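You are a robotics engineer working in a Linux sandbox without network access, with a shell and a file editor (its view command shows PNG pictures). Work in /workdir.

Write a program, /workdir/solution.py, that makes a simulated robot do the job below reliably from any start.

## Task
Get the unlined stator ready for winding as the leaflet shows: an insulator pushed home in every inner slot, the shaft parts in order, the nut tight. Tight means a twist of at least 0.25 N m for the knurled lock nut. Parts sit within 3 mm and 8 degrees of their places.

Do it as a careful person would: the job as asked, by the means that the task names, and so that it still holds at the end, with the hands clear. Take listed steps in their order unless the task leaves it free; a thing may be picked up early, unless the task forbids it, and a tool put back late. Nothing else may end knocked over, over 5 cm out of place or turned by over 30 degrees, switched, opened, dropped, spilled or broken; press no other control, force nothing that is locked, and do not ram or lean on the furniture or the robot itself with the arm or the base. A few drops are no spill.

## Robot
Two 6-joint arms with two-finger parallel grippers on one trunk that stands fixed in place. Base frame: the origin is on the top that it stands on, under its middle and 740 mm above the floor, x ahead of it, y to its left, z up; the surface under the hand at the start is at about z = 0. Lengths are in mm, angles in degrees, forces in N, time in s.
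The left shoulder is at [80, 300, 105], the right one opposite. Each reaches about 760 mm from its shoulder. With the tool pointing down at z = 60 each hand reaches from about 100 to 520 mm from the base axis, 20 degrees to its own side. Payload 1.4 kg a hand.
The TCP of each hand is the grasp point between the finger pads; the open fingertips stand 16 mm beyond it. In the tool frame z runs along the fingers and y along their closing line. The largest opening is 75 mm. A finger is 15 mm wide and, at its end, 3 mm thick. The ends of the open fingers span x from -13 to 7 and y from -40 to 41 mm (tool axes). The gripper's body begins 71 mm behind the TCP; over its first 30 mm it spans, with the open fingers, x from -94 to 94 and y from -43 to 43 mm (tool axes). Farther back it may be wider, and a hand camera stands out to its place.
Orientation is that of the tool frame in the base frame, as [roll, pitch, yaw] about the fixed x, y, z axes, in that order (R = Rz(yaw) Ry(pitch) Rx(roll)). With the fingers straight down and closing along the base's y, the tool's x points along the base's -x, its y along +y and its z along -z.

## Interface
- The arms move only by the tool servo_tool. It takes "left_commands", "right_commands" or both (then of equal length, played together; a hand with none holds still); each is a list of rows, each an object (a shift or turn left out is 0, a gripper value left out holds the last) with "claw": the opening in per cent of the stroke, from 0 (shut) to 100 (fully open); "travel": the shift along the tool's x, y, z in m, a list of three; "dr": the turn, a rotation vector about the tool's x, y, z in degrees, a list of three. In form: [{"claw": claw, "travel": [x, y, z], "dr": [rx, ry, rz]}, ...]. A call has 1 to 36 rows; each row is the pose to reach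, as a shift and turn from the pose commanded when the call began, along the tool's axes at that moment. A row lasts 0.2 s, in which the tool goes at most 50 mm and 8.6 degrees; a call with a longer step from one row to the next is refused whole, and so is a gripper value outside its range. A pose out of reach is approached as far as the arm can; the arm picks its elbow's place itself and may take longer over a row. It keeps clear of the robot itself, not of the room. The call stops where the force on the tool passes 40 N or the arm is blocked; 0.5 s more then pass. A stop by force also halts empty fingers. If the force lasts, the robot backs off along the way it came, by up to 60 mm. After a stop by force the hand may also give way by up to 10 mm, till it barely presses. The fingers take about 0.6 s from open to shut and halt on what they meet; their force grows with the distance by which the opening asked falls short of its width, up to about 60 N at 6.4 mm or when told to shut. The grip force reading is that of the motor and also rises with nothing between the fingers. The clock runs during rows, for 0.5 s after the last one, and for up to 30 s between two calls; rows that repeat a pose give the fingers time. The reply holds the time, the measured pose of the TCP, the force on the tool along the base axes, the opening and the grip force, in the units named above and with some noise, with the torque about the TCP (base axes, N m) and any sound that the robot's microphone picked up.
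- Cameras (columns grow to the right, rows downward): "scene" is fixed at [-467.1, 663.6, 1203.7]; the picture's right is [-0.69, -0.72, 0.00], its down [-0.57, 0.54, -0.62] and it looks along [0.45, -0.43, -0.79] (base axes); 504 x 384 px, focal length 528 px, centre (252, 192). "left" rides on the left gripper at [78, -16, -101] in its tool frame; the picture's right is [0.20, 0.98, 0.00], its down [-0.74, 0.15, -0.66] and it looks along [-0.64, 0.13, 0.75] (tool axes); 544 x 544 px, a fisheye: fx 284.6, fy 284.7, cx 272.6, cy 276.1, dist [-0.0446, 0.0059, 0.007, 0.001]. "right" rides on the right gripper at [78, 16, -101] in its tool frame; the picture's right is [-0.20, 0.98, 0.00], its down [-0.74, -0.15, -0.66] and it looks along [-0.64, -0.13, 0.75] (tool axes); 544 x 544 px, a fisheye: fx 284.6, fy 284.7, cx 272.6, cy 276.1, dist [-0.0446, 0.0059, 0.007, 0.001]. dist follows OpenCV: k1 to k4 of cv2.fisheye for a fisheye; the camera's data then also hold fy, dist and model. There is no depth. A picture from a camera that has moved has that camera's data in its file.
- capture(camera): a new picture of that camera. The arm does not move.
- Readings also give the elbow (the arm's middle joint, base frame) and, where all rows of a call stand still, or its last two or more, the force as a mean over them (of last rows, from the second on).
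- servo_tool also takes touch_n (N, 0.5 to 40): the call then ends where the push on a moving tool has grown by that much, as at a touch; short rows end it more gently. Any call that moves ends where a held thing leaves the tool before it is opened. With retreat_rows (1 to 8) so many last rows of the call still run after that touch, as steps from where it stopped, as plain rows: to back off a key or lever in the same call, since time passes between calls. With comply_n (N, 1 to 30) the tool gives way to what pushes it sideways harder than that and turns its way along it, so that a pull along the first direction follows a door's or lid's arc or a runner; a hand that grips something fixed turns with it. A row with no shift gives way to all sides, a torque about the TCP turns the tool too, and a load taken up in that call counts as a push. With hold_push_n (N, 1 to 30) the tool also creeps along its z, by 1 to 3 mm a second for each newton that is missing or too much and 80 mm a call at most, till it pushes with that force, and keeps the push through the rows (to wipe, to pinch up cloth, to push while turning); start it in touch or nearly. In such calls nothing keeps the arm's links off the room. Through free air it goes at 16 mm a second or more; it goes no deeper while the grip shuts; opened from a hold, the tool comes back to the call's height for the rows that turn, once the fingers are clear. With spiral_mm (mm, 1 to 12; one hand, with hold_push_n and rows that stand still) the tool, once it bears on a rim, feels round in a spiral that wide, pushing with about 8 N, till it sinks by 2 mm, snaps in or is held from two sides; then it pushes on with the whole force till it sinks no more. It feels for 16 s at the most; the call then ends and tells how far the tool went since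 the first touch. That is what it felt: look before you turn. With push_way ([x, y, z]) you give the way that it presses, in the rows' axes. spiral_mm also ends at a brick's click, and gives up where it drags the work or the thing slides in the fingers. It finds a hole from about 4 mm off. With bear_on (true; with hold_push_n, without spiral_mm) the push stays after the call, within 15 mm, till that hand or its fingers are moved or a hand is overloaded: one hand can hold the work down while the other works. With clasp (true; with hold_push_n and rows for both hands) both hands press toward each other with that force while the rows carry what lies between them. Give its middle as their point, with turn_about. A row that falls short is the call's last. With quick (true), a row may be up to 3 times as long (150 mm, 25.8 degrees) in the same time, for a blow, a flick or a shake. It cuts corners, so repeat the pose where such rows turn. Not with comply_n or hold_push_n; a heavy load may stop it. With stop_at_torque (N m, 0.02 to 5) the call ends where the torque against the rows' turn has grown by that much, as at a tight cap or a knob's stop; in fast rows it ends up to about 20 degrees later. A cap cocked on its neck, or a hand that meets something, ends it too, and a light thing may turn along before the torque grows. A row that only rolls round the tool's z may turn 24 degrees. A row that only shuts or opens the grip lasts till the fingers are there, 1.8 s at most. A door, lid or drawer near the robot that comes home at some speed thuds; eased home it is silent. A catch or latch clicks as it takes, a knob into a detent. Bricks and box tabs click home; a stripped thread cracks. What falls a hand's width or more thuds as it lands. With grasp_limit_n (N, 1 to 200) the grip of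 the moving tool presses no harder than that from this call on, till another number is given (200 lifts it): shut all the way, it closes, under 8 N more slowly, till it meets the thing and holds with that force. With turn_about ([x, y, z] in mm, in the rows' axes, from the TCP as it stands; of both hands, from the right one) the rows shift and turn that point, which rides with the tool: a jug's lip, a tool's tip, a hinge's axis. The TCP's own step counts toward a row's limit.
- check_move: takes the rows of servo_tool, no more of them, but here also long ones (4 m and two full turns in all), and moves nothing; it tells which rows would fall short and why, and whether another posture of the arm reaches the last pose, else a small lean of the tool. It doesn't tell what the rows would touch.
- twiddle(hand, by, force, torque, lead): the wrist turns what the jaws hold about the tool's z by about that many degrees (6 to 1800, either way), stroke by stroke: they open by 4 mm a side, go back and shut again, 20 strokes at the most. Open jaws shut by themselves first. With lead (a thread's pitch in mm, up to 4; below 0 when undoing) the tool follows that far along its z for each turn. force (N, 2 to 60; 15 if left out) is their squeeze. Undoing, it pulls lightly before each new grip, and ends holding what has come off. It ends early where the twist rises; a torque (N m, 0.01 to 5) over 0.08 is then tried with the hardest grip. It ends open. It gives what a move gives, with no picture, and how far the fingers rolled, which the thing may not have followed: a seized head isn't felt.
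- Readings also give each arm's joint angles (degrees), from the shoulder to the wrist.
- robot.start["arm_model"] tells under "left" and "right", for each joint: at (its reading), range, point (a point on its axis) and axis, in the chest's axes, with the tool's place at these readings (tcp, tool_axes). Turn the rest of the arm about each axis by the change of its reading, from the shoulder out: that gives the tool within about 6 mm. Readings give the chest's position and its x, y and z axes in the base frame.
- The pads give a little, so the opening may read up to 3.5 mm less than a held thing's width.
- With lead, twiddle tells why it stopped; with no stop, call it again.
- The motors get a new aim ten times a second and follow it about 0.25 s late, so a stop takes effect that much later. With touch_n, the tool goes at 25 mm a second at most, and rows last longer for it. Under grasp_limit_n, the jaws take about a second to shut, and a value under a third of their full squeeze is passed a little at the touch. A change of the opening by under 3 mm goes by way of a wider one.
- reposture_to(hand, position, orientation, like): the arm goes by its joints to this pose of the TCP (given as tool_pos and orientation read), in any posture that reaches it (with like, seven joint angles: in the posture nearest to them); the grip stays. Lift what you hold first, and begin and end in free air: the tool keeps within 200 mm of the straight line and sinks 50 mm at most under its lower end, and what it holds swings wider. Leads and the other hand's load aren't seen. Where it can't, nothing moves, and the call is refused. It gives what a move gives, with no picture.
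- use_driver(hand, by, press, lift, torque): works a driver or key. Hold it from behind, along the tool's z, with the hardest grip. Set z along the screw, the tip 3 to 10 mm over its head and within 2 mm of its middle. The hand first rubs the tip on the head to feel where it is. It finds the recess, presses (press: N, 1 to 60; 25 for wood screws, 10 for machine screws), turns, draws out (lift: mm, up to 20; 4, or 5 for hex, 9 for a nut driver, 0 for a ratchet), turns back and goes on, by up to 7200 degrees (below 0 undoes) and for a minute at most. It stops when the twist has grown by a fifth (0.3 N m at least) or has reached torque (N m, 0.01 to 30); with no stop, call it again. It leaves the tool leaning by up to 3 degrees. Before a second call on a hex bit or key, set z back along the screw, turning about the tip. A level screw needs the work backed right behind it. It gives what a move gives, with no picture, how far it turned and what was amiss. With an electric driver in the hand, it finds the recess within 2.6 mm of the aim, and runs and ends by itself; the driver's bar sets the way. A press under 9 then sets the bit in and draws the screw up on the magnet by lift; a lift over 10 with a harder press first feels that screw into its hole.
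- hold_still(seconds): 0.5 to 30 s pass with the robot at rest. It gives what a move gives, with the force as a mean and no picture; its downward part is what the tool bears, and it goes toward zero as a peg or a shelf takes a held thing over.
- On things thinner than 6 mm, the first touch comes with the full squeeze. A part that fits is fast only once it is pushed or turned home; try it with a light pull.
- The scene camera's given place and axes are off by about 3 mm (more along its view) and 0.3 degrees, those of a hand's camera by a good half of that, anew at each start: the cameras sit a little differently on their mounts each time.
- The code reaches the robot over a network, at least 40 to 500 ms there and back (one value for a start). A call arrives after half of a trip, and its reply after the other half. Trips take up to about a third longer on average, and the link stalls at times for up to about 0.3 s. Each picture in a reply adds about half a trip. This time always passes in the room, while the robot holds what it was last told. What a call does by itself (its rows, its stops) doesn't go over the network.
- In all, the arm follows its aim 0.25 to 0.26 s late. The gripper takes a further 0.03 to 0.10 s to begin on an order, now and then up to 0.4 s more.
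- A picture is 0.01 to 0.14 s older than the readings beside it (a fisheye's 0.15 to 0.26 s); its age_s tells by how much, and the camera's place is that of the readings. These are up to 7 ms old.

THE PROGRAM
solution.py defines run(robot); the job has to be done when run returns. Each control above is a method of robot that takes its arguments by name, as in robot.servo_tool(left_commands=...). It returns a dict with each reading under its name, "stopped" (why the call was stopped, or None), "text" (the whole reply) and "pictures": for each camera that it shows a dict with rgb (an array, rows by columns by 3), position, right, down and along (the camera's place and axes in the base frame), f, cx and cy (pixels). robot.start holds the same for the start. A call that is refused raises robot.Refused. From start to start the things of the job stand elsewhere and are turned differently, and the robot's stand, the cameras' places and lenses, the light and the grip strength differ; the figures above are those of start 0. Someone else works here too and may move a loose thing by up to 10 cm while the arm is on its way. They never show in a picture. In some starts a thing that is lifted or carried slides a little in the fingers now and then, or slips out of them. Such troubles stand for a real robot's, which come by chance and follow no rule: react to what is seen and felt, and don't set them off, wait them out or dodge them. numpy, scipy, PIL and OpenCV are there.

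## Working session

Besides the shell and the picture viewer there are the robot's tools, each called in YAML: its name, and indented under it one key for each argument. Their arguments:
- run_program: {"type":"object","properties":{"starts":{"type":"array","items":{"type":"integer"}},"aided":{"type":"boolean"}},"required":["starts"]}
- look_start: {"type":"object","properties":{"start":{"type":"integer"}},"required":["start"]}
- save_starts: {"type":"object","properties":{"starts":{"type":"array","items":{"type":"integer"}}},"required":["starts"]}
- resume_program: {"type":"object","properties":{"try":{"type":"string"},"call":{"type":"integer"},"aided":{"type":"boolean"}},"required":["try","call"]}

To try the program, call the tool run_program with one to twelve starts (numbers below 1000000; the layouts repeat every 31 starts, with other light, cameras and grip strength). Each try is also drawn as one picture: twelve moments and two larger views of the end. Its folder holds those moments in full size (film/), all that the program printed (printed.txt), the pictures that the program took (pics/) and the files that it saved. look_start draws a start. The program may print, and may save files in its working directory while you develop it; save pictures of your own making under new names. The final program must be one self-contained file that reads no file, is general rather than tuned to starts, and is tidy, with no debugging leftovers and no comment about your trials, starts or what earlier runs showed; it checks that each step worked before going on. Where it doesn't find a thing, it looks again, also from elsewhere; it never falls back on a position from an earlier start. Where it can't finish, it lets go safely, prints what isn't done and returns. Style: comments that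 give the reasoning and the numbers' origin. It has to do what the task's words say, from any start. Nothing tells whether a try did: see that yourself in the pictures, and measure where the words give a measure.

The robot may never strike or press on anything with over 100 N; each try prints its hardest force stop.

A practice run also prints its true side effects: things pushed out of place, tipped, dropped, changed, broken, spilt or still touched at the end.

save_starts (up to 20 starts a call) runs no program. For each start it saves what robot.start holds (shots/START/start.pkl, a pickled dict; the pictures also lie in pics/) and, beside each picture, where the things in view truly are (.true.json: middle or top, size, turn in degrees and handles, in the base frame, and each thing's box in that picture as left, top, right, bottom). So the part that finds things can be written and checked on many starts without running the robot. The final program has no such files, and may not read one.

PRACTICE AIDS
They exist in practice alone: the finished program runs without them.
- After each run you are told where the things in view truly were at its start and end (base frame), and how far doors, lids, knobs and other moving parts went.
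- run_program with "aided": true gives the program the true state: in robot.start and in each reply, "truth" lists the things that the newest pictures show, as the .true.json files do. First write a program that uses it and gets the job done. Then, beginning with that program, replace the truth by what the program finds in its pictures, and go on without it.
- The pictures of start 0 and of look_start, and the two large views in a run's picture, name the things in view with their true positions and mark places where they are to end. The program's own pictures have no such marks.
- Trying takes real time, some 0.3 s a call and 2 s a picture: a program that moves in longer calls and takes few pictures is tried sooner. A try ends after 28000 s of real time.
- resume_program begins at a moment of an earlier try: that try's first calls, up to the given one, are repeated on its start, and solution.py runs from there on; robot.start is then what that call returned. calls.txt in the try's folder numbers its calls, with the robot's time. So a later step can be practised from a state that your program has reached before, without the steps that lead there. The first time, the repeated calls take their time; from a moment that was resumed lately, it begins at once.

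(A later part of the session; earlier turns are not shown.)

```bash
cd /workdir; cat mk.sh; cat dev/hooks.py dev/job.py dev/r3.py; ./mk.sh dev/hooks.py dev/job.py dev/r3.py; python3 -m pyflakes solution.py 2>/dev/null | head; cat dev/resume.json
```

```text
#!/bin/sh
# usage: mk.sh [dev files...]   (no arguments: the clean final build)
cd /workdir
if [ $# -eq 0 ]; then cat src/*.py | grep -v '#DBG$' > solution.py; else cat src/*.py "$@" > solution.py; fi
python3 -c "import ast;ast.parse(open('solution.py').read())" && wc -l solution.py


# ---- development only ----
import pickle as _pickle, time as _time
np.set_printoptions(suppress=True, precision=2, linewidth=170)
class _Spy:
    def __init__(s, robot):
        s._r = robot; s.start = robot.start; s.Refused = robot.Refused; s.log = []; s.n = 0; s.f = open('log.pkl', 'wb'); s.tag = ''
        s._dump(dict(call='start', n=0, reply=s._strip(robot.start)))
    def _strip(s, r):
        r = dict(r)
        if 'pictures' in r: r['pictures'] = {c: dict(p, rgb=cv2.imencode('.jpg', p['rgb'][:, :, ::-1], [cv2.IMWRITE_JPEG_QUALITY, 98, cv2.IMWRITE_JPEG_SAMPLING_FACTOR, cv2.IMWRITE_JPEG_SAMPLING_FACTOR_444])[1]) for c, p in r['pictures'].items()}
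        return r
    def _dump(s, e): _pickle.dump(e, s.f); s.f.flush()
    def note(s, **kw): s._dump(dict(call='note', n=s.n, **kw))
    def __getattr__(s, name):
        f = getattr(s._r, name)
        def g(**kw):
            t = _time.time(); r = f(**kw); s.n += 1; s.last = r
            s._dump(dict(call=name, n=s.n, args=kw, reply=s._strip(r), real=_time.time() - t, tag=s.tag))
            return r
        return g
# ---- dev harness for the job ----
import json as _json, os as _os
np.set_printoptions(suppress=True, precision=1, linewidth=200)
_R = None; _shots = []
_ALL = SHAFT_PARTS + [INSULATOR]
class Cap(Exception): pass
_mishaps = [0]; CAP_TIME = 1750; CAP_MISHAPS = 14
def log(*a):
    _mishaps[0] += a[0] == 'MISHAP'
    print('   ', _R.n, *[round(float(x), 2) if isinstance(x, (float, np.floating)) else x for x in a])
def log_step(job, st):
    R = st.grasp.tool.R; tg = st.target
    print('STEP n=%d t=%.0f' % (_R.n, job.arm.reply['time']), st.thing.shape.name, st.thing.middle, 'up' if st.thing.upright else 'lying', st.arm.name,
          'yaw %d lean %d' % (heading(-R[:, 0]), round(math.degrees(math.acos(-R[2, 2])))), '->', ('bench', tg.p, 'up' if tg.R[2, 2] > .9 else 'lying') if isinstance(tg, Pose) else tg)
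def spy(view, shape, pose, tag):
    _R.note(tag=tag, shape=_ALL.index(shape), pose=(pose.p, pose.R), cam=(view.pose.p, view.pose.R), arm=view.arm.name, opening=view.opening, errors=view.arm.model.errors)
    if tag == 'prior': return
    u = np.round(view.pixels(pose.out(shape.middle))); half = 70 if shape is INSULATOR else 105; k = 210 / half / 1.5
    im = cv2.resize(cv2.getRectSubPix(view.rgb, (2 * half,) * 2, tuple(map(float, np.clip(u, 0, 543)))), (280, 280), interpolation=cv2.INTER_CUBIC)
    P, N = outline(view, shape, pose); ok = view.shows(pose.out(P))
    for p, o in zip((view.pixels(pose.out(P)) - u + half) * k - 0.5, ok): cv2.circle(im, tuple(np.round(p).astype(int)), 1, (255, 0, 255) if o else (255, 255, 0), -1)
    cv2.putText(im, '%d %s' % (_R.n, tag), (2, 14), 0, 0.5, (255, 255, 0)); cv2.imwrite('spy_%04d_%s.jpg' % (_R.n, tag), im[:, :, ::-1])
def _P(p): return (p.p, p.R)
def checkpoint(job):
    sc = job.scene
    if job.arm.reply['time'] > CAP_TIME - 300 * (len(sc.stack) < 5) or _mishaps[0] >= CAP_MISHAPS: raise Cap()
    st = dict(arms={a.name: (a.model.errors, a.command, a.trim, a.way, a.claw, a.adrift, a.barred) for a in job.arms}, arm=job.arm.name, stator=_P(sc.stator),
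              things=[(_ALL.index(t.shape), _P(t.pose), t.floor, t.failures) for t in sc.things], lined=sc.lined, proud=sc.proud, checked=job.slots_checked, chains=[[_P(c) for c in t.chain] for t in sc.things], stack=[_ALL.index(s) for s in sc.stack],
              clear=np.packbits(sc.clear), behind=np.packbits(sc.behind), racks=[_P(r) for r in sc.racks], boards=sc.boards)
    _pickle.dump(st, open('state_%d.pkl' % _R.n, 'wb'))
def restore(job, path):
    st = _pickle.load(open(path, 'rb')); job.arms = [a for a in job.arms if a.name in st['arms']]
    for a in job.arms:
        e, a.command, a.trim, a.way, a.claw, a.adrift, a.barred = st['arms'][a.name]; a.model = ArmModel(a.side, e)
        if a.name == st['arm']: job.arm = a
    sc = job.scene = Scene(Pose(*st['stator'])); job.planner = Planner(sc, job.arms); sh = MAP.shape[:2]
    for i, p, f, n in st['things']: sc.things.append(Thing(_ALL[i], Pose(*p), f)); sc.things[-1].failures = n
    sc.lined, sc.stack, sc.racks, sc.boards = set(st['lined']), [_ALL[i] for i in st['stack']], [Pose(*r) for r in st['racks']], st['boards']
    sc.proud, job.slots_checked = set(st.get('proud', ())), st.get('checked', False)
    for t, c in zip(sc.things, st.get('chains', [])): t.chain = [Pose(*p) for p in c]
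    sc.clear, sc.behind = (np.unpackbits(st[k])[:sh[0] * sh[1]].reshape(sh) > 0 for k in ('clear', 'behind'))
def _entries(run):
    f = open('/workdir/runs/%s/log.pkl' % run, 'rb')
    while True:
        try: yield _pickle.load(f)
        except EOFError: return
def begin(robot):
    """Job, surveyed or restored as /workdir/dev/resume.json says: [[run, call], ...]."""
    global _R
    _R = _Spy(robot); job = Job(_R)
    if robot.start['time'] > 1:
        def off(c):
            es = [e for e in _entries(c[0]) if e['n'] <= c[1] and 'left_tool_pos' in e.get('reply', {})]
            if not es: return 50
            e = es[-1]
            return sum(norm(np.array(e['reply'][k]) - robot.start[k]) for k in ('left_tool_pos', 'right_tool_pos')) + abs(e['reply']['time'] - robot.start['time'])
        run, n = min(_json.load(open('/workdir/dev/resume.json')), key=off); _R.n = n; print('resumed', run, n, off((run, n)))
        m = max(k for k in (int(f[6:-4]) for f in _os.listdir('/workdir/runs/' + run) if f.startswith('state_')) if k <= n)
        restore(job, '/workdir/runs/%s/state_%d.pkl' % (run, m))
        for e in _entries(run):
            if e['call'] == 'servo_tool' and m < e['n'] <= n:
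                for a in job.arms:
                    rows = e['args'].get(a.name + '_commands')
                    if rows:
                        a.command = inverse(a.side, forward(a.side, a.command) * Pose(np.array(rows[-1]['travel']) * 1000, from_rotvec(rows[-1]['dr']))); a.claw = rows[-1]['claw'] * 0.75; job.arm = a
    else: job.survey()
    return job
def run(robot):
    import traceback
    t0 = _time.process_time(); print('wall', _time.strftime('%H:%M:%S'))
    job = begin(robot)
    try: job.carry_on()
    except Cap: print('CAP', job.undone(), job.arm.reply['time'], 'cpu', round(_time.process_time() - t0), _time.strftime('%H:%M:%S')); return
    except Exception: traceback.print_exc(); return
    job.finish(); print('END', job.undone(), job.arm.reply['time'], 'cpu', round(_time.process_time() - t0), _time.strftime('%H:%M:%S'))
2443 solution.py
[["019_start0",289]]
```

run_program:
  starts: [33,42,44,46,49,51,54,55,57,58,59,61]
  aided: true

```text
start 33: the program ran to its end; ended at 1212 s after 841 calls; force stops 0; side effects: none; picture: runs/028_start33/film.png
truly, at the start (base frame, mm): slot insulator middle [313.0, 360.0, 16.0], turned -59.0 degrees; slot insulator middle [209.0, 277.0, 16.0], turned -126.0 degrees; slot insulator middle [163.0, 219.0, 16.0], turned -45.0 degrees; slot insulator middle [234.0, 171.0, 28.0], turned -5.0 degrees; slot insulator middle [147.0, 150.0, 16.0], turned -6.0 degrees; slot insulator middle [228.0, 103.0, 28.0], turned -5.0 degrees; slot insulator middle [182.0, -113.0, 16.0], turned -102.0 degrees; slot insulator middle [334.0, -140.0, 16.0], turned -94.0 degrees; slot insulator middle [282.0, -179.0, 16.0], turned 7.0 degrees; slot insulator middle [361.0, -224.0, 16.0], turned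 -86.0 degrees; slot insulator middle [271.0, -270.0, 16.0], turned -172.0 degrees; slot insulator middle [360.0, -292.0, 16.0], turned 68.0 degrees; slot insulator middle [304.0, -426.0, 16.0], turned 105.0 degrees; red hub guard middle [373.0, 20.0, 6.0], turned 173.0 degrees; brass shaft spacer middle [200.0, 364.0, 17.0], turned 146.0 degrees; green index plate middle [96.0, -45.0, 5.0], turned 99.0 degrees
truly, at the end (base frame, mm): slot insulator middle [320.0, 19.0, 73.0], turned 40.0 degrees; slot insulator middle [305.0, 32.0, 73.0], turned 67.0 degrees; slot insulator middle [241.0, -21.0, 73.0], turned -165.0 degrees; slot insulator middle [330.0, -19.0, 73.0], turned -12.0 degrees; slot insulator middle [250.0, -39.0, 73.0], turned -141.0 degrees; slot insulator middle [330.0, 1.0, 73.0], turned 12.0 degrees; slot insulator middle [266.0, -51.0, 73.0], turned -115.0 degrees; slot insulator middle [249.0, 18.0, 73.0], turned 142.0 degrees; slot insulator middle [265.0, 31.0, 73.0], turned 116.0 degrees; slot insulator middle [240.0, -1.0, 73.0], turned 168.0 degrees; slot insulator middle [284.0, 36.0, 73.0], turned 91.0 degrees; slot insulator middle [306.0, -51.0, 73.0], turned -63.0 degrees; red hub guard middle [373.0, 20.0, 6.0], turned 173.0 degrees; brass shaft spacer middle [200.0, 364.0, 17.0], turned 146.0 degrees; green index plate middle [96.0, -45.0, 5.0], turned 99.0 degrees; black shaft collar middle [168.0, -11.0, 10.0], turned 136.0 degrees
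t -1.2
STEP n=430 t=710 insulator [ 271.4 -270.5   16. ] up right yaw 180 lean 0 -> 12
    433 match 0.74
    433 close look True [-0.8  0.2  0.   0.   0.  -0.4]
    435 settle 0.25 [-0.   0.1 -0.1  0.1 -0.1 -0.2] [-0.1  0.   0.  -0.3  0.  -0.1]
    436 width 14.3 14.8
    440 lock 8 [-0.  -1.   0.3]
    443 lock 8 [ 0.2 -0.7  0.1]
    443 in hand 0.57 [ 0.   0.5 -0.2 -0.   0.5  0. ]
    445 settle 3.23 [-0.1 -0.5  0.  -0.1  0.1 -0. ] [-0.1  0.1  0.  -0.3 -0.  -0.1]
    446 settle 0.77 [-0.  -0.  -0.1  0.2 -0.1  0. ] [-0.1 -0.3  0.  -0.4  0.  -0.1]
    447 upright [-1.8  0.2 -8.6 -0.4  0.7  0.2]
    448 down [ -1.1   0.6 -10.8  -0.2   0.2   0. ]
    454 pushed [-0.1 -0.3 -1.4] 5.69 left -1.38
STEP n=455 t=750 insulator [137.4 311.6  16. ] up left yaw 45 lean 24 -> ('bench', array([355.8, 250.2,   0. ]), 'up')
    460 match 0.87
    460 close look True [-0.8  0.2  0.   0.   0.   0.4]
    462 settle 0.89 [ 0.4 -0.2 -0.1  0.  -0.   0.3] [-0.1 -0.2 -0.2 -0.1 -0.1 -0. ]
the left arm stopped: stopped in row 1 (left hand): the held thing left the tool; the commanded pose is now the measured one
    463 MISHAP the left arm stopped: stopped in row 1 (left hand): the held thing left the tool; the commanded pose is now the measured one
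STEP n=465 t=769 insulator [136.6 311.8  16. ] up left yaw 45 lean 24 -> ('bench', array([355.8, 250.2,   0. ]), 'up')
    468 match 0.06
    468 close look False [0. 0. 0. 0. 0. 0.]
STEP n=468 t=774 insulator [136.6 311.8  16. ] up left yaw 45 lean 24 -> ('bench', array([355.8, 250.2,   0. ]), 'up')
    471 match 0.05
    471 close look False [0. 0. 0. 0. 0. 0.]
    473 settle 1.28 [ 0.  -0.   0.3 -0.2  0.1  0.1] [-0.1 -0.3 -0.2 -0.1 -0.1  0. ]
    475 width 0.0 20.08
the jaws didn't close on the insulator
    477 MISHAP the jaws didn't close on the insulator
    487 inspect 3 [[ 0.2  0.4  0.9]
 [-0.2  0.9  1. ]
 [ 0.2  0.4  1. ]]
    487 cuffs [[ 7.4  6.8  8.5  9.   8.8  8.8  8.6  8.1  7.7  6.5  1.7  7.1  6.1  7.6]
 [ 0.5 -0.5 -1.  -1.  -0.5  0.   0.5 -0.5  0.5  0.  15.5  0.5 -1.   0. ]]
no insulator is within reach
    663 MISHAP no insulator is within reach
no insulator is within reach
    751 MISHAP no insulator is within reach
no insulator is within reach
    839 MISHAP no insulator is within reach
END ['line 1 of the slots', 'push the insulators home', 'put on the red hub guard', 'put on the brass spacer', 'put on the green index plate', 'put on the black collar', 'put on the lock nut', 'tighten the nut'] 1212.1 cpu 84 07:12:23

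start 42: the program ran to its end; ended at 1335 s after 733 calls; force stops 0; side effects: none; picture: runs/028_start42/film.png
truly, at the start (base frame, mm): slot insulator middle [312.0, 526.0, 16.0], turned 51.0 degrees; slot insulator middle [171.0, 479.0, 16.0], turned 32.0 degrees; slot insulator middle [231.0, 456.0, 28.0], turned 0.0 degrees; slot insulator middle [267.0, 438.0, 16.0], turned -127.0 degrees; slot insulator middle [160.0, 396.0, 16.0], turned -165.0 degrees; slot insulator middle [292.0, 355.0, 16.0], turned -42.0 degrees; slot insulator middle [395.0, 316.0, 16.0], turned -36.0 degrees; slot insulator middle [178.0, 299.0, 16.0], turned 138.0 degrees; slot insulator middle [163.0, -14.0, 16.0], turned -145.0 degrees; slot insulator middle [231.0, -42.0, 28.0], turned 0.0 degrees; slot insulator middle [231.0, -76.0, 28.0], turned 0.0 degrees; slot insulator middle [282.0, -94.0, 16.0], turned -33.0 degrees; slot insulator middle [170.0, -181.0, 16.0], turned -143.0 degrees; red hub guard middle [245.0, 593.0, 6.0], turned 16.0 degrees; brass shaft spacer middle [109.0, 564.0, 17.0], turned -74.0 degrees; green index plate middle [334.0, -166.0, 5.0], turned 119.0 degrees
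truly, at the end (base frame, mm): slot insulator middle [263.0, 150.0, 73.0], turned -117.0 degrees; slot insulator middle [247.0, 164.0, 73.0], turned -145.0 degrees; slot insulator middle [268.0, 233.0, 73.0], turned 113.0 degrees; slot insulator middle [240.0, 183.0, 73.0], turned -171.0 degrees; slot insulator middle [319.0, 160.0, 73.0], turned -41.0 degrees; slot insulator middle [302.0, 148.0, 73.0], turned -67.0 degrees; slot insulator middle [251.0, 221.0, 73.0], turned 139.0 degrees; slot insulator middle [282.0, 145.0, 73.0], turned -94.0 degrees; slot insulator middle [288.0, 236.0, 73.0], turned 86.0 degrees; slot insulator middle [307.0, 230.0, 73.0], turned 61.0 degrees; slot insulator middle [241.0, 203.0, 73.0], turned 164.0 degrees; red hub guard middle [285.0, 191.0, 84.0], turned -22.0 degrees; brass shaft spacer middle [285.0, 190.0, 107.0], turned -102.0 degrees; green index plate middle [285.0, 190.0, 129.0], turned -158.0 degrees; black shaft collar middle [285.0, 190.0, 144.0], turned -133.0 degrees; knurled lock nut middle [285.0, 191.0, 161.0], turned -128.0 degrees
35.6
    640 wind 27 False 0.09 0.1 [-0.7 -0.2 -1.3] 35.6
    641 wind 29 False 0.09 0.1 [-1.2  0.1 -1.3] 35.6
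    645 wind 9 False 0.12 0.1 [-0.2  0.3 -1.1] 36.0
    646 wind 18 False 0.12 0.1 [-0.6  0.3 -1.7] 35.6
    647 wind 27 False 0.11 0.1 [-0.8  0.2 -2. ] 35.6
    648 wind 29 False 0.13 0.1 [-0.9 -0.3 -2. ] 35.6
    652 wind 9 False 0.11 0.11 [-0.   0.4 -0.3] 34.9
    653 wind 18 False 0.03 0.11 [-0.2 -0.5 -0.8] 34.7
    654 wind 27 False 0.1 0.11 [-1.3 -1.1 -1.4] 34.3
    655 wind 29 False 0.06 0.1 [-1.8 -0.8 -1.9] 34.3
    660 wind 9 False 0.11 0.1 [-0.   0.5 -0.6] 35.1
    661 wind 18 False 0.1 0.1 [-0.5 -0.2 -1.2] 34.8
    662 wind 27 False 0.11 0.1 [-0.8 -0.1 -1.4] 34.8
    663 wind 29 False 0.04 0.1 [-1.  -0.5 -1.7] 34.8
    667 wind 9 False 0.11 0.1 [ 0.4  0.4 -0.3] 35.2
    668 wind 18 False 0.08 0.1 [-0.2 -0.3 -0.9] 35.2
    669 wind 27 False 0.12 0.1 [-0.8 -0.3 -0.8] 35.2
    670 wind 29 False 0.08 0.1 [-1.2 -0.3 -0.6] 35.2
    674 wind 9 False 0.09 0.1 [ 0.2  0.3 -0.3] 35.7
    675 wind 18 False 0.11 0.1 [-0.3 -0.1 -0.7] 35.7
    676 wind 27 False 0.1 0.1 [-1.  -0.3 -0.7] 35.7
    677 wind 29 False 0.1 0.1 [-1.1 -0.1 -1.3] 35.7
    681 wind 9 False 0.12 0.1 [ 0.2  0.3 -0.1] 35.4
    682 wind 18 False 0.07 0.1 [-0.5 -0.2 -0.6] 35.3
    683 wind 27 False 0.11 0.1 [-0.9 -0.4 -0.9] 35.3
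    684 wind 29 False 0.09 0.1 [-1.1 -0.3 -0.7] 35.3
    688 wind 9 False 0.09 0.1 [ 0.4  0.2 -0.3] 33.9
    689 wind 18 False 0.1 0.1 [-0.3 -0.2 -0.9] 33.9
    690 wind 27 False 0.13 0.1 [-1.  -0.6 -1. ] 33.9
    691 wind 29 False 0.13 0.1 [-1.2 -0.4 -1.1] 33.9
    695 wind 9 False 0.1 0.1 [ 0.3  0.5 -0.2] 35.2
    696 wind 18 False 0.08 0.1 [-0.4 -0.1 -0.9] 34.9
    697 wind 27 False 0.12 0.1 [-0.8 -0.3 -1.1] 34.9
    698 wind 29 False 0.14 0.1 [-0.7  0.2 -1.2] 34.9
    703 wind 9 False 0.14 0.1 [ 0.2  0.4 -0.3] 35.5
    704 wind 18 False 0.1 0.1 [-0.1 -0.5 -0.7] 35.5
    705 wind 27 False 0.13 0.1 [-0.8 -0.3 -1.3] 35.4
    706 wind 29 False 0.12 0.1 [-1.2 -0.4 -1.2] 35.4
    710 wind 9 False 0.09 0.1 [0.2 0.5 0. ] 35.7
    711 wind 18 False 0.09 0.1 [-0.3 -0.4 -0.5] 35.7
    712 wind 27 False 0.16 0.1 [-1.6 -2.2 -1.1] 33.7
    713 wind 29 False 0.25 0.1 [-2.3 -1.8 -0.9] 34.0
    717 wind 1 True 0.37 0.1 [-0.4  1.5 -1.3] 34.5
    718 wind 2 True 0.44 0.1 [-0.2  1.3 -1.4] 34.5
    719 wind 3 True 0.62 0.1 [-0.2  1.2 -1.4] 34.5
    731 inspect 3 [[ 0.1  0.2 -3.1]
 [ 0.2  0.6 -3.1]
 [-0.3  1.  -3.2]]
    731 nut height 0.77 -2.25
END [] 1334.8 cpu 84 07:33:42

start 44: the program ran to its end; ended at 1339 s after 829 calls; force stops 0; side effects: none; picture: runs/028_start44/film.png
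truly, at the start (base frame, mm): slot insulator middle [226.0, 383.0, 16.0], turned 114.0 degrees; slot insulator middle [377.0, 307.0, 16.0], turned 15.0 degrees; slot insulator middle [297.0, 223.0, 16.0], turned 55.0 degrees; slot insulator middle [210.0, 195.0, 28.0], turned -5.0 degrees; slot insulator middle [377.0, 140.0, 16.0], turned -156.0 degrees; slot insulator middle [318.0, 118.0, 16.0], turned -137.0 degrees; slot insulator middle [166.0, -143.0, 16.0], turned -37.0 degrees; slot insulator middle [267.0, -134.0, 16.0], turned 45.0 degrees; slot insulator middle [231.0, -208.0, 28.0], turned 0.0 degrees; slot insulator middle [231.0, -242.0, 28.0], turned 0.0 degrees; slot insulator middle [231.0, -276.0, 28.0], turned 0.0 degrees; slot insulator middle [216.0, -383.0, 16.0], turned 114.0 degrees; slot insulator middle [307.0, -407.0, 16.0], turned 132.0 degrees; red hub guard middle [121.0, -163.0, 6.0], turned -112.0 degrees; brass shaft spacer middle [59.0, 65.0, 17.0], turned 55.0 degrees; black shaft collar middle [357.0, -277.0, 10.0], turned 60.0 degrees
truly, at the end (base frame, mm): slot insulator middle [240.0, -17.0, 73.0], turned -170.0 degrees; slot insulator middle [330.0, -2.0, 73.0], turned 10.0 degrees; slot insulator middle [248.0, -36.0, 73.0], turned -145.0 degrees; slot insulator middle [307.0, 31.0, 73.0], turned 61.0 degrees; slot insulator middle [282.0, -55.0, 73.0], turned -93.0 degrees; slot insulator middle [267.0, 33.0, 73.0], turned 112.0 degrees; slot insulator middle [241.0, 3.0, 73.0], turned 164.0 degrees; slot insulator middle [302.0, -52.0, 73.0], turned -68.0 degrees; slot insulator middle [322.0, 17.0, 73.0], turned 35.0 degrees; slot insulator middle [329.0, -22.0, 73.0], turned -16.0 degrees; slot insulator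 middle [287.0, 36.0, 73.0], turned 87.0 degrees; slot insulator middle [319.0, -40.0, 73.0], turned -41.0 degrees; slot insulator middle [251.0, 21.0, 73.0], turned 138.0 degrees; slot insulator middle [263.0, -49.0, 73.0], turned -119.0 degrees; red hub guard middle [285.0, -9.0, 84.0], turned -71.0 degrees; brass shaft spacer middle [285.0, -9.0, 107.0], turned 124.0 degrees
  1. ] 34.0
    725 wind 21 False 0.09 0.09 [-0.2  0.3  0.9] 34.0
    729 wind 9 False 0.08 0.09 [ 0.2 -0.   1.5] 35.7
    730 wind 18 False 0.07 0.09 [0.1 0.3 1.3] 35.7
    731 wind 21 False 0.08 0.08 [0.  0.3 1.1] 35.7
    735 wind 9 False 0.12 0.08 [0.1 0.3 0.9] 34.1
    736 wind 18 False 0.1 0.08 [0.  0.3 0.7] 34.1
    737 wind 21 False 0.08 0.09 [0.  0.3 0.7] 34.1
    741 wind 9 False 0.05 0.08 [-0.1  0.2  0.4] 35.9
    742 wind 18 False 0.09 0.08 [0.1 0.4 0.3] 35.8
    743 wind 21 False 0.08 0.08 [ 0.   0.4 -0.1] 35.8
    747 wind 9 False 0.09 0.08 [0.3 0.8 0.6] 34.3
    748 wind 18 False 0.12 0.08 [0.5 0.4 0.5] 34.2
    749 wind 21 False 0.08 0.09 [0.4 0.1 0.1] 34.2
    753 wind 9 False 0.09 0.08 [0.2 0.6 1.3] 35.9
    754 wind 18 False 0.05 0.09 [0.3 0.2 1.3] 35.9
    755 wind 21 False 0.07 0.08 [0.1 0.1 1. ] 35.9
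    759 wind 9 False 0.12 0.08 [0.5 0.8 1.3] 34.2
    760 wind 18 False 0.09 0.08 [0.6 0.2 1.3] 34.2
    761 wind 21 False 0.07 0.09 [0.5 0.1 1.1] 34.2
    765 wind 9 False 0.08 0.08 [0.1 0.3 1.1] 35.5
    766 wind 18 False 0.11 0.08 [0.4 0.4 0.8] 35.5
    767 wind 21 False 0.03 0.08 [0.2 0.3 0.7] 35.6
    771 wind 9 False 0.12 0.08 [0.7 0.8 1. ] 34.3
    772 wind 18 False 0.11 0.08 [0.4 0.2 0.2] 34.0
    773 wind 21 False 0.04 0.09 [0.2 0.2 0.4] 34.0
    778 wind 9 False 0.11 0.08 [0.1 0.4 1. ] 35.7
    779 wind 18 False 0.08 0.09 [0.1 0.2 0.5] 35.7
    780 wind 21 False 0.07 0.08 [ 0.  -0.   0.1] 35.7
    785 wind 9 False 0.09 0.08 [0.3 0.5 1. ] 34.0
    786 wind 18 False 0.12 0.08 [0.3 0.4 0.6] 34.0
    787 wind 21 False 0.07 0.09 [0.1 0.1 0.5] 34.0
    791 wind 9 False 0.05 0.08 [0.  0.2 0.1] 35.7
    792 wind 18 False 0.08 0.08 [-0.1  0.3 -0.2] 35.7
    793 wind 21 False 0.06 0.08 [ 0.   0.2 -0.6] 35.7
    797 wind 9 False 0.07 0.08 [0.5 0.9 0.5] 34.1
    798 wind 18 False 0.04 0.08 [0.5 0.3 0.1] 34.1
    799 wind 21 False 0.07 0.08 [ 0.4  0.2 -0.1] 34.1
    804 wind 9 False 0.19 0.08 [2.6 4.1 0.5] 33.9
    808 wind 1 True 0.21 0.08 [0.4 0.5 0.3] 35.0
    809 wind 2 True 0.2 0.08 [0.3 0.5 0.1] 35.0
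    810 wind 3 True 0.24 0.08 [0.4 0.5 0.1] 35.0
    811 wind 4 True 0.37 0.08 [ 0.2  0.4 -0.2] 34.9
    812 wind 5 True 0.27 0.08 [ 1.2 -0.  -0.5] 34.5
    813 wind 6 True 0.23 0.08 [ 0.8  1.3 -0.8] 34.1
    814 wind 7 True 0.36 0.08 [ 1.2  2.6 -1.1] 33.4
    815 wind 8 True 0.54 0.08 [ 1.5  2.3 -1.3] 33.4
    827 inspect 3 [[ 0.5 -0.3 -1.1]
 [-0.1 -0.1 -1. ]
 [-0.2 -0.1 -0.9]]
    827 nut height 0.76 -2.25
END [] 1338.5 cpu 101 07:41:27

start 46: the program ran to its end; ended at 1552 s after 938 calls; force stops 0; side effects: none; picture: runs/028_start46/film.png
truly, at the start (base frame, mm): slot insulator middle [317.0, 389.0, 16.0], turned -147.0 degrees; slot insulator middle [276.0, 357.0, 16.0], turned -107.0 degrees; slot insulator middle [291.0, 297.0, 16.0], turned -34.0 degrees; slot insulator middle [231.0, 238.0, 28.0], turned 0.0 degrees; slot insulator middle [171.0, 209.0, 16.0], turned -133.0 degrees; slot insulator middle [388.0, 169.0, 16.0], turned -169.0 degrees; slot insulator middle [394.0, 47.0, 16.0], turned -172.0 degrees; slot insulator middle [276.0, -99.0, 16.0], turned -135.0 degrees; slot insulator middle [179.0, -160.0, 16.0], turned 42.0 degrees; slot insulator middle [353.0, -190.0, 16.0], turned -96.0 degrees; slot insulator middle [231.0, -226.0, 28.0], turned 0.0 degrees; slot insulator middle [284.0, -247.0, 16.0], turned -175.0 degrees; slot insulator middle [208.0, -332.0, 16.0], turned 124.0 degrees; red hub guard middle [302.0, 198.0, 6.0], turned 176.0 degrees; brass shaft spacer middle [369.0, 241.0, 17.0], turned 134.0 degrees; green index plate middle [391.0, -216.0, 5.0], turned 146.0 degrees
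truly, at the end (base frame, mm): slot insulator middle [251.0, 71.0, 73.0], turned 138.0 degrees; slot insulator middle [307.0, 81.0, 73.0], turned 61.0 degrees; slot insulator middle [323.0, 67.0, 73.0], turned 35.0 degrees; slot insulator middle [330.0, 48.0, 73.0], turned 8.0 degrees; slot insulator middle [247.0, 14.0, 73.0], turned -145.0 degrees; slot insulator middle [263.0, 0.0, 73.0], turned -119.0 degrees; slot insulator middle [288.0, 86.0, 73.0], turned 87.0 degrees; slot insulator middle [240.0, 33.0, 73.0], turned -170.0 degrees; slot insulator middle [267.0, 83.0, 73.0], turned 112.0 degrees; slot insulator middle [241.0, 53.0, 73.0], turned 164.0 degrees; slot insulator middle [303.0, -2.0, 73.0], turned -68.0 degrees; slot insulator middle [283.0, -5.0, 73.0], turned -93.0 degrees; slot insulator middle [319.0, 10.0, 73.0], turned -42.0 degrees; red hub guard middle [285.0, 40.0, 84.0], turned 121.0 degrees; brass shaft spacer middle [285.0, 40.0, 107.0], turned 62.0 degrees; green index plate middle [285.0, 40.0, 129.0], turned 177.0 degrees
-0.7] 35.8
    827 wind 18 False 0.11 0.08 [ 0.9 -0.1 -1. ] 35.8
    828 wind 24 False 0.1 0.08 [ 0.6  0.1 -1.5] 35.8
    833 wind 9 False 0.0 0.1 [0.9 0.3 0.1] 35.6
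    834 wind 18 False 0.14 0.1 [ 0.7  0.2 -0.4] 35.6
    835 wind 24 False 0.09 0.1 [ 0.7  0.2 -0.7] 35.6
    840 wind 9 False 0.14 0.1 [0.8 0.2 0.2] 35.6
    841 wind 18 False 0.11 0.1 [ 0.7  0.1 -0.4] 35.6
    842 wind 24 False 0.07 0.11 [ 0.6  0.3 -0.6] 35.6
    847 wind 9 False 0.11 0.1 [-0.2  0.7  0.6] 35.7
    848 wind 18 False 0.11 0.11 [0.4 1.2 0.2] 35.7
    849 wind 24 False 0.08 0.11 [ 1.4  1.1 -0.2] 35.7
    854 wind 9 False 0.11 0.11 [0.1 0.4 0.2] 35.7
    855 wind 18 False 0.1 0.11 [ 0.6  0.9 -0.1] 35.7
    856 wind 24 False 0.12 0.11 [ 1.1  0.7 -0.5] 35.7
    860 wind 9 False 0.11 0.11 [ 0.9  0.1 -0. ] 35.5
    861 wind 18 False 0.08 0.11 [ 0.7 -0.1 -0.8] 35.3
    862 wind 24 False 0.08 0.11 [ 0.5 -0.1 -1. ] 35.3
    866 wind 9 False 0.05 0.11 [ 1.  -0.2 -0.4] 35.1
    867 wind 18 False 0.11 0.1 [ 0.8 -0.1 -0.9] 35.0
    868 wind 24 False 0.09 0.11 [ 0.9  0.7 -2.1] 34.2
    873 wind 9 False 0.08 0.1 [0.7 0.4 0.5] 34.1
    874 wind 18 False 0.07 0.1 [0.6 0.3 0.1] 34.5
    875 wind 24 False 0.07 0.1 [0.6 0.5 0.1] 34.5
    880 wind 9 False 0.12 0.1 [0.4 0.4 0.8] 34.0
    881 wind 18 False 0.07 0.1 [0.6 0.6 0.3] 34.0
    882 wind 24 False 0.09 0.1 [0.9 0.8 0.1] 34.0
    887 wind 9 False 0.09 0.1 [0.7 0.2 1.1] 34.1
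    888 wind 18 False 0.09 0.1 [ 0.6 -0.   0.6] 34.1
    889 wind 24 False 0.07 0.09 [0.9 0.3 0.3] 34.1
    893 wind 9 False 0.11 0.09 [0.3 0.4 0.7] 33.9
    894 wind 18 False 0.06 0.09 [0.7 0.4 0.2] 33.9
    895 wind 24 False 0.09 0.09 [0.8 0.5 0. ] 34.0
    899 wind 9 False 0.11 0.09 [0.3 0.3 1.6] 33.9
    900 wind 18 False 0.08 0.09 [0.6 0.6 1.2] 34.1
    901 wind 24 False 0.01 0.09 [0.8 0.5 1. ] 34.1
    905 wind 9 False 0.11 0.09 [ 0.7 -0.1  1.2] 34.0
    906 wind 18 False 0.08 0.09 [0.6 0.1 0.6] 34.3
    907 wind 24 False 0.04 0.09 [ 0.5 -0.   0.5] 34.3
    912 wind 9 False 0.09 0.09 [ 0.5 -0.   0.2] 34.0
    913 wind 18 False 0.1 0.09 [0.6 0.  0. ] 34.0
    914 wind 24 False 0.08 0.09 [ 0.7  0.2 -0.4] 34.0
    918 wind 9 False 0.15 0.09 [0.5 0.1 0.8] 33.8
    919 wind 18 False 0.22 0.09 [ 1.  -4.1 -0.5] 33.8
    923 wind 1 True 0.39 0.09 [-0.3 -0.4 -0.5] 33.6
    924 wind 2 True 0.58 0.09 [-0.1 -0.4 -0.4] 33.6
    936 inspect 3 [[-0.  -0.1 -0.5]
 [-0.   0.2 -0.3]
 [ 0.3  0.4 -0.3]]
    936 nut height 0.76 -1.5
END ['push the insulators home'] 1552.0 cpu 115 07:48:35

start 49: the program ran to its end; ended at 1533 s after 800 calls; force stops 0; side effects: none; picture: runs/028_start49/film.png
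truly, at the start (base frame, mm): slot insulator middle [290.0, 426.0, 11.0], turned -180.0 degrees; slot insulator middle [289.0, 360.0, 16.0], turned -114.0 degrees; slot insulator middle [231.0, 322.0, 28.0], turned 0.0 degrees; slot insulator middle [355.0, 307.0, 16.0], turned 112.0 degrees; slot insulator middle [190.0, 254.0, 16.0], turned 92.0 degrees; slot insulator middle [156.0, 201.0, 16.0], turned -120.0 degrees; slot insulator middle [411.0, 91.0, 16.0], turned -47.0 degrees; slot insulator middle [177.0, 32.0, 16.0], turned 93.0 degrees; slot insulator middle [265.0, -38.0, 28.0], turned -179.0 degrees; slot insulator middle [304.0, -93.0, 16.0], turned 66.0 degrees; slot insulator middle [252.0, -170.0, 28.0], turned -13.0 degrees; slot insulator middle [356.0, -201.0, 16.0], turned 64.0 degrees; slot insulator middle [294.0, -302.0, 16.0], turned 98.0 degrees; red hub guard middle [410.0, 433.0, 6.0], turned 112.0 degrees; brass shaft spacer middle [348.0, 543.0, 17.0], turned 96.0 degrees; green index plate middle [302.0, 210.0, 5.0], turned -74.0 degrees
truly, at the end (base frame, mm): slot insulator middle [267.0, 133.0, 73.0], turned 112.0 degrees; slot insulator middle [251.0, 121.0, 73.0], turned 139.0 degrees; slot insulator middle [248.0, 64.0, 73.0], turned -144.0 degrees; slot insulator middle [263.0, 50.0, 73.0], turned -119.0 degrees; slot insulator middle [282.0, 45.0, 73.0], turned -93.0 degrees; slot insulator middle [329.0, 78.0, 73.0], turned -16.0 degrees; slot insulator middle [319.0, 60.0, 73.0], turned -42.0 degrees; slot insulator middle [307.0, 131.0, 73.0], turned 62.0 degrees; slot insulator middle [287.0, 136.0, 73.0], turned 86.0 degrees; slot insulator middle [240.0, 83.0, 73.0], turned -170.0 degrees; slot insulator middle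 [241.0, 103.0, 73.0], turned 164.0 degrees; slot insulator middle [302.0, 48.0, 73.0], turned -67.0 degrees; red hub guard middle [285.0, 91.0, 84.0], turned 34.0 degrees; brass shaft spacer middle [285.0, 91.0, 107.0], turned -64.0 degrees; green index plate middle [285.0, 91.0, 129.0], turned -54.0 degrees; black shaft collar middle [285.0, 91.0, 144.0], turned 126.0 degrees
2.5 -2.9] 34.4
    693 wind 9 False 0.07 0.09 [ 1.4 -2.4 -1.5] 35.5
    694 wind 18 False 0.12 0.08 [ 0.1 -3.  -2. ] 35.5
    695 wind 22 False 0.06 0.09 [-0.7 -2.8 -2.3] 35.5
    700 wind 9 False 0.14 0.08 [ 1.4 -2.  -2.7] 35.3
    701 wind 18 False 0.11 0.09 [-0.2 -1.2 -3.4] 34.0
    702 wind 22 False 0.13 0.09 [-0.3 -1.3 -3.5] 34.0
    706 wind 9 False 0.11 0.09 [ 1.1 -1.9 -1.8] 35.7
    707 wind 18 False 0.11 0.09 [-0.1 -2.3 -2.4] 35.7
    708 wind 22 False 0.08 0.09 [-0.4 -2.2 -2.8] 35.7
    712 wind 9 False 0.07 0.09 [ 1.2 -2.1 -1.6] 35.6
    713 wind 18 False 0.08 0.09 [-0.1 -1.8 -2.3] 34.9
    714 wind 22 False 0.06 0.09 [-0.3 -1.2 -2.6] 35.2
    719 wind 9 False 0.08 0.09 [ 1.9 -2.2 -1.4] 34.9
    720 wind 18 False 0.08 0.08 [ 0.  -3.  -2.1] 34.9
    721 wind 22 False 0.07 0.08 [-0.6 -2.6 -2.4] 34.6
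    725 wind 9 False 0.04 0.08 [ 1.2 -1.9 -1.6] 35.9
    726 wind 18 False 0.08 0.08 [-0.1 -2.6 -2.3] 35.9
    727 wind 22 False 0.09 0.08 [-0.6 -2.5 -2.4] 35.9
    732 wind 9 False 0.08 0.08 [ 1.4 -2.1 -2.2] 35.3
    733 wind 18 False 0.09 0.08 [ 0.1 -2.4 -3. ] 34.8
    734 wind 22 False 0.06 0.08 [-0.3 -1.5 -3.2] 34.4
    739 wind 9 False 0.09 0.08 [ 1.6 -1.8 -2.8] 35.2
    740 wind 18 False 0.07 0.08 [ 0.  -2.6 -3.2] 35.2
    741 wind 22 False 0.07 0.08 [-0.4 -2.4 -3.4] 35.2
    746 wind 9 False 0.07 0.08 [ 1.5 -2.  -1.8] 35.5
    747 wind 18 False 0.05 0.08 [-0.2 -2.6 -2.6] 35.5
    748 wind 22 False 0.03 0.08 [-0.7 -2.4 -2.9] 35.3
    753 wind 9 False 0.12 0.08 [ 1.6 -1.8 -2.2] 34.0
    754 wind 18 False 0.08 0.08 [ 0.  -2.3 -2.3] 34.0
    755 wind 22 False 0.08 0.08 [-0.7 -2.2 -2.6] 34.0
    759 wind 9 False 0.08 0.08 [ 2.1 -2.4 -1.7] 35.6
    760 wind 18 False 0.06 0.08 [ 0.2 -3.3 -2.2] 35.6
    761 wind 22 False 0.06 0.08 [-0.8 -2.7 -2.4] 35.6
    766 wind 9 False 0.1 0.08 [ 1.8 -1.9 -2.1] 35.3
    767 wind 18 False 0.06 0.08 [-0.1 -3.  -2.4] 35.0
    768 wind 22 False 0.03 0.08 [-0.7 -2.6 -2.7] 35.2
    772 wind 9 False 0.09 0.08 [ 1.8 -1.9 -1.5] 34.3
    773 wind 18 False 0.1 0.08 [ 0.3 -2.4 -2.2] 34.2
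    774 wind 22 False 0.11 0.08 [-0.7 -2.5 -2.6] 34.0
    779 wind 9 False 0.1 0.08 [ 4.5 -3.6 -2.5] 34.4
    780 wind 18 False 0.23 0.08 [ 0.5 -5.5 -3.2] 34.6
    784 wind 1 True 0.39 0.08 [ 1.4  0.8 -2.2] 33.8
    785 wind 2 True 0.49 0.08 [ 1.4  0.2 -2.3] 33.8
    786 wind 3 True 0.71 0.08 [ 1.3 -0.2 -2.5] 33.9
    798 inspect 3 [[-0.   0.3 -3.3]
 [-0.5  0.4 -3.1]
 [ 0.3  0.4 -3.1]]
    798 nut height 0.76 -2.0
END [] 1532.9 cpu 87 07:47:42

start 51: the program ran to its end; ended at 1305 s after 777 calls; force stops 0; side effects: none; picture: runs/028_start51/film.png
truly, at the start (base frame, mm): slot insulator middle [271.0, 587.0, 16.0], turned 16.0 degrees; slot insulator middle [181.0, 490.0, 16.0], turned 171.0 degrees; slot insulator middle [365.0, 465.0, 16.0], turned 102.0 degrees; slot insulator middle [412.0, 442.0, 16.0], turned 18.0 degrees; slot insulator middle [303.0, 371.0, 16.0], turned 149.0 degrees; slot insulator middle [283.0, 322.0, 16.0], turned -2.0 degrees; slot insulator middle [346.0, 296.0, 16.0], turned 43.0 degrees; slot insulator middle [137.0, 135.0, 16.0], turned -102.0 degrees; slot insulator middle [239.0, 3.0, 28.0], turned 1.0 degrees; slot insulator middle [240.0, -31.0, 28.0], turned 1.0 degrees; slot insulator middle [241.0, -65.0, 28.0], turned 1.0 degrees; slot insulator middle [262.0, -114.0, 28.0], turned 11.0 degrees; slot insulator middle [305.0, -157.0, 16.0], turned 60.0 degrees; red hub guard middle [55.0, 585.0, 6.0], turned 12.0 degrees; brass shaft spacer middle [142.0, 265.0, 17.0], turned -51.0 degrees; green index plate middle [362.0, 96.0, 5.0], turned -106.0 degrees
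truly, at the end (base frame, mm): slot insulator middle [263.0, 150.0, 73.0], turned -119.0 degrees; slot insulator middle [302.0, 148.0, 73.0], turned -67.0 degrees; slot insulator middle [251.0, 221.0, 73.0], turned 138.0 degrees; slot insulator middle [267.0, 233.0, 73.0], turned 112.0 degrees; slot insulator middle [319.0, 160.0, 73.0], turned -42.0 degrees; slot insulator middle [240.0, 183.0, 73.0], turned -170.0 degrees; slot insulator middle [247.0, 164.0, 73.0], turned -145.0 degrees; slot insulator middle [329.0, 178.0, 73.0], turned -16.0 degrees; slot insulator middle [307.0, 231.0, 73.0], turned 60.0 degrees; slot insulator middle [288.0, 236.0, 73.0], turned 86.0 degrees; slot insulator middle [282.0, 145.0, 73.0], turned -93.0 degrees; slot insulator middle [241.0, 203.0, 73.0], turned 164.0 degrees; red hub guard middle [285.0, 191.0, 84.0], turned -42.0 degrees; brass shaft spacer middle [285.0, 191.0, 107.0], turned 66.0 degrees; green index plate middle [285.0, 191.0, 129.0], turned -157.0 degrees; black shaft collar middle [285.0, 191.0, 144.0], turned -130.0 degrees
1.8 -0.7] 34.8
    670 wind 24 False 0.12 0.08 [ 0.6 -1.9 -1. ] 34.8
    674 wind 9 False 0.08 0.12 [ 1.5 -0.9 -0.6] 34.9
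    675 wind 18 False 0.11 0.11 [ 1.1 -1.3 -0.8] 34.9
    676 wind 24 False 0.11 0.11 [ 0.6 -1.2 -1.4] 34.9
    680 wind 9 False 0.08 0.11 [ 0.9 -1.  -0.6] 34.4
    681 wind 18 False 0.12 0.11 [ 0.9 -0.9 -1. ] 34.4
    682 wind 24 False 0.08 0.11 [ 0.8 -0.6 -1.4] 34.3
    686 wind 9 False 0.13 0.11 [ 0.5 -0.9  0. ] 34.6
    687 wind 18 False 0.13 0.11 [ 0.7 -0.5 -0.7] 34.7
    688 wind 24 False 0.11 0.11 [ 0.9 -0.3 -0.7] 34.7
    692 wind 9 False 0.12 0.11 [ 1.1 -0.9 -0.1] 33.8
    693 wind 18 False 0.11 0.11 [ 0.8 -1.  -0.3] 33.8
    694 wind 24 False 0.15 0.11 [ 1.1 -0.6 -0.5] 33.8
    698 wind 9 False 0.08 0.11 [ 1.4 -0.9 -0.4] 34.1
    699 wind 18 False 0.11 0.11 [ 1.1 -1.2 -0.5] 34.1
    700 wind 24 False 0.13 0.11 [ 1.  -0.8 -1. ] 34.1
    704 wind 9 False 0.11 0.11 [ 2.  -1.2 -0.6] 34.1
    705 wind 18 False 0.12 0.11 [ 1.2 -1.8 -0.8] 34.1
    706 wind 24 False 0.13 0.11 [ 0.6 -1.7 -1.1] 34.1
    710 wind 9 False 0.15 0.11 [ 0.4 -0.5 -1.3] 33.9
    711 wind 18 False 0.1 0.11 [ 0.7 -0.5 -1.5] 33.9
    712 wind 24 False 0.15 0.11 [ 0.9 -0.3 -1.9] 33.9
    717 wind 9 False 0.09 0.11 [ 1.6 -0.9 -0.1] 33.9
    718 wind 18 False 0.12 0.11 [ 1.2 -1.  -0.5] 33.9
    719 wind 24 False 0.12 0.11 [ 0.9 -0.9 -0.8] 33.9
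    724 wind 9 False 0.12 0.12 [ 2.9 -1.2 -0.3] 33.9
    725 wind 18 False 0.1 0.12 [ 1.9 -2.2 -0.6] 33.9
    726 wind 24 False 0.09 0.12 [ 0.6 -2.3 -1.1] 34.3
    731 wind 9 False 0.08 0.11 [ 1.9 -1.1 -1. ] 34.0
    732 wind 18 False 0.08 0.11 [ 1.2 -1.7 -0.9] 34.0
    733 wind 24 False 0.11 0.11 [ 0.6 -1.5 -1.4] 34.0
    737 wind 9 False 0.09 0.11 [ 2.7 -1.  -0.4] 33.9
    738 wind 18 False 0.12 0.11 [ 1.8 -2.3 -0.8] 33.9
    739 wind 24 False 0.08 0.11 [ 0.7 -2.3 -1.1] 33.9
    744 wind 9 False 0.06 0.11 [ 1.4 -0.9 -0.3] 34.1
    745 wind 18 False 0.13 0.11 [ 1.1 -1.4 -0.8] 34.1
    746 wind 24 False 0.1 0.11 [ 0.7 -1.1 -0.9] 34.1
    751 wind 9 False 0.09 0.11 [ 1.7 -0.8 -0.4] 33.8
    752 wind 18 False 0.14 0.11 [ 1.  -1.4 -0.8] 33.8
    753 wind 24 False 0.13 0.11 [ 0.9 -1.4 -1. ] 33.8
    757 wind 9 False 0.37 0.11 [ 3.3 -1.  -0.7] 34.8
    761 wind 1 True 0.11 0.11 [ 2.3  0.3 -1. ] 34.0
    762 wind 2 True 0.43 0.11 [ 2.2  0.2 -1.3] 33.9
    763 wind 3 True 0.65 0.11 [ 2.3 -0.2 -1.4] 33.9
    775 inspect 3 [[-0.3  0.4 -3.3]
 [-0.   0.6 -3.1]
 [-0.2  0.7 -3.2]]
    775 nut height 0.72 -2.0
END [] 1305.2 cpu 93 07:35:40

start 54: the program ran to its end; ended at 1238 s after 741 calls; force stops 0; side effects: none; picture: runs/028_start54/film.png
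truly, at the start (base frame, mm): slot insulator middle [338.0, 506.0, 16.0], turned -68.0 degrees; slot insulator middle [193.0, 438.0, 16.0], turned -83.0 degrees; slot insulator middle [231.0, 422.0, 28.0], turned 0.0 degrees; slot insulator middle [290.0, 374.0, 16.0], turned 52.0 degrees; slot insulator middle [231.0, 354.0, 28.0], turned 0.0 degrees; slot insulator middle [189.0, 329.0, 16.0], turned 168.0 degrees; slot insulator middle [297.0, 309.0, 16.0], turned 131.0 degrees; slot insulator middle [298.0, 39.0, 16.0], turned -95.0 degrees; slot insulator middle [136.0, 12.0, 28.0], turned -9.0 degrees; slot insulator middle [131.0, -22.0, 28.0], turned -9.0 degrees; slot insulator middle [339.0, -71.0, 16.0], turned -68.0 degrees; slot insulator middle [120.0, -89.0, 28.0], turned -9.0 degrees; slot insulator middle [296.0, -148.0, 16.0], turned 62.0 degrees; red hub guard middle [380.0, 403.0, 6.0], turned -55.0 degrees; brass shaft spacer middle [244.0, 26.0, 17.0], turned -55.0 degrees; green index plate middle [380.0, 27.0, 5.0], turned 164.0 degrees
truly, at the end (base frame, mm): slot insulator middle [251.0, 221.0, 73.0], turned 138.0 degrees; slot insulator middle [319.0, 160.0, 73.0], turned -41.0 degrees; slot insulator middle [288.0, 236.0, 73.0], turned 86.0 degrees; slot insulator middle [329.0, 178.0, 73.0], turned -16.0 degrees; slot insulator middle [263.0, 150.0, 73.0], turned -119.0 degrees; slot insulator middle [241.0, 203.0, 73.0], turned 164.0 degrees; slot insulator middle [303.0, 148.0, 73.0], turned -68.0 degrees; slot insulator middle [307.0, 230.0, 73.0], turned 61.0 degrees; slot insulator middle [240.0, 183.0, 73.0], turned -170.0 degrees; slot insulator middle [248.0, 164.0, 73.0], turned -144.0 degrees; slot insulator middle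 [282.0, 145.0, 73.0], turned -93.0 degrees; slot insulator middle [330.0, 198.0, 73.0], turned 10.0 degrees; slot insulator middle [267.0, 233.0, 73.0], turned 113.0 degrees; red hub guard middle [285.0, 191.0, 84.0], turned -110.0 degrees; brass shaft spacer middle [285.0, 191.0, 107.0], turned -85.0 degrees; green index plate middle [285.0, 191.0, 129.0], turned 126.0 degrees
1 [-0.3 -0.4 -1.6] 34.1
    639 wind 18 False 0.09 0.11 [-0.8 -0.4 -1.9] 34.0
    640 wind 24 False 0.07 0.11 [-0.9 -0.2 -2.2] 34.0
    644 wind 9 False 0.1 0.11 [ 0.5 -0.5 -0.8] 34.1
    645 wind 18 False 0.13 0.1 [-0.3 -1.2 -1. ] 34.1
    646 wind 24 False 0.13 0.11 [-0.9 -1.1 -1.5] 34.1
    650 wind 9 False 0.1 0.11 [ 0.2 -0.7 -0.8] 34.0
    651 wind 18 False 0.14 0.11 [-0.6 -0.8 -1.1] 34.0
    652 wind 24 False 0.11 0.11 [-0.9 -1.2 -1.4] 34.0
    656 wind 9 False 0.09 0.11 [ 0.2 -0.3 -1. ] 34.0
    657 wind 18 False 0.1 0.11 [-0.4 -1.  -1.1] 34.0
    658 wind 24 False 0.12 0.11 [-0.9 -1.3 -1.4] 34.0
    662 wind 9 False 0.1 0.11 [-0.1 -0.3 -1. ] 34.1
    663 wind 18 False 0.15 0.11 [-0.5 -0.9 -1.4] 34.1
    664 wind 24 False 0.11 0.11 [-0.9 -1.1 -1.4] 34.1
    668 wind 9 False 0.15 0.11 [-0.2 -0.6 -0.6] 34.2
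    669 wind 18 False 0.09 0.11 [-0.7 -0.8 -1.1] 34.2
    670 wind 24 False 0.1 0.11 [-0.9 -0.5 -1.3] 34.2
    674 wind 9 False 0.12 0.11 [-0.2 -0.4 -1.3] 33.8
    675 wind 18 False 0.12 0.11 [-0.8 -0.5 -1.1] 33.8
    676 wind 24 False 0.08 0.11 [-0.9 -0.4 -1.4] 33.8
    681 wind 9 False 0.13 0.11 [-0.2 -0.4 -1.2] 34.0
    682 wind 18 False 0.12 0.11 [-0.8 -0.5 -1.3] 34.0
    683 wind 24 False 0.08 0.11 [-0.9 -0.4 -1.7] 34.0
    688 wind 9 False 0.14 0.11 [-1.  -0.3 -1. ] 34.1
    689 wind 18 False 0.15 0.11 [-0.9  0.1 -1.3] 34.1
    690 wind 24 False 0.13 0.11 [-0.7 -0.  -1.4] 34.1
    694 wind 9 False 0.08 0.11 [-0.1 -0.2 -0.8] 34.1
    695 wind 18 False 0.16 0.11 [-0.6 -0.7 -1.1] 34.1
    696 wind 24 False 0.11 0.11 [-1.  -0.6 -1.3] 34.1
    700 wind 9 False 0.13 0.11 [-0.5 -0.1 -0.7] 33.8
    701 wind 18 False 0.07 0.11 [-0.8 -0.5 -1.1] 33.8
    702 wind 24 False 0.06 0.11 [-0.6 -0.6 -1.3] 33.8
    706 wind 9 False 0.14 0.11 [-0.3 -0.2 -0.7] 34.0
    707 wind 18 False 0.07 0.11 [-0.7 -0.6 -0.8] 34.0
    708 wind 24 False 0.12 0.11 [-0.9 -0.7 -1.3] 34.0
    713 wind 9 False 0.12 0.11 [ 0.1 -0.2 -0.7] 33.9
    714 wind 18 False 0.09 0.11 [-0.6 -0.7 -0.9] 33.9
    715 wind 24 False 0.1 0.11 [-1.  -0.5 -1. ] 33.9
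    719 wind 9 False 0.3 0.11 [ 0.7 -0.1 -0.5] 34.1
    723 wind 1 True 0.34 0.11 [-0.7  0.5 -1.5] 34.8
    724 wind 2 True 0.48 0.11 [-0.7  0.5 -1.3] 34.8
    725 wind 3 True 0.33 0.11 [-0.6  0.3 -2. ] 34.5
    726 wind 4 True 0.3 0.11 [-0.5  0.3 -2.7] 33.4
    727 wind 5 True 0.56 0.11 [-0.4  0.  -2.7] 33.4
    739 inspect 3 [[ 0.   0.2 -3.2]
 [-0.1  0.4 -3.1]
 [ 0.2  0.9 -3.1]]
    739 nut height 0.77 -2.0
END [] 1237.7 cpu 74 07:32:49

start 55: the program ran to its end; ended at 1234 s after 756 calls; force stops 0; side effects: none; picture: runs/028_start55/film.png
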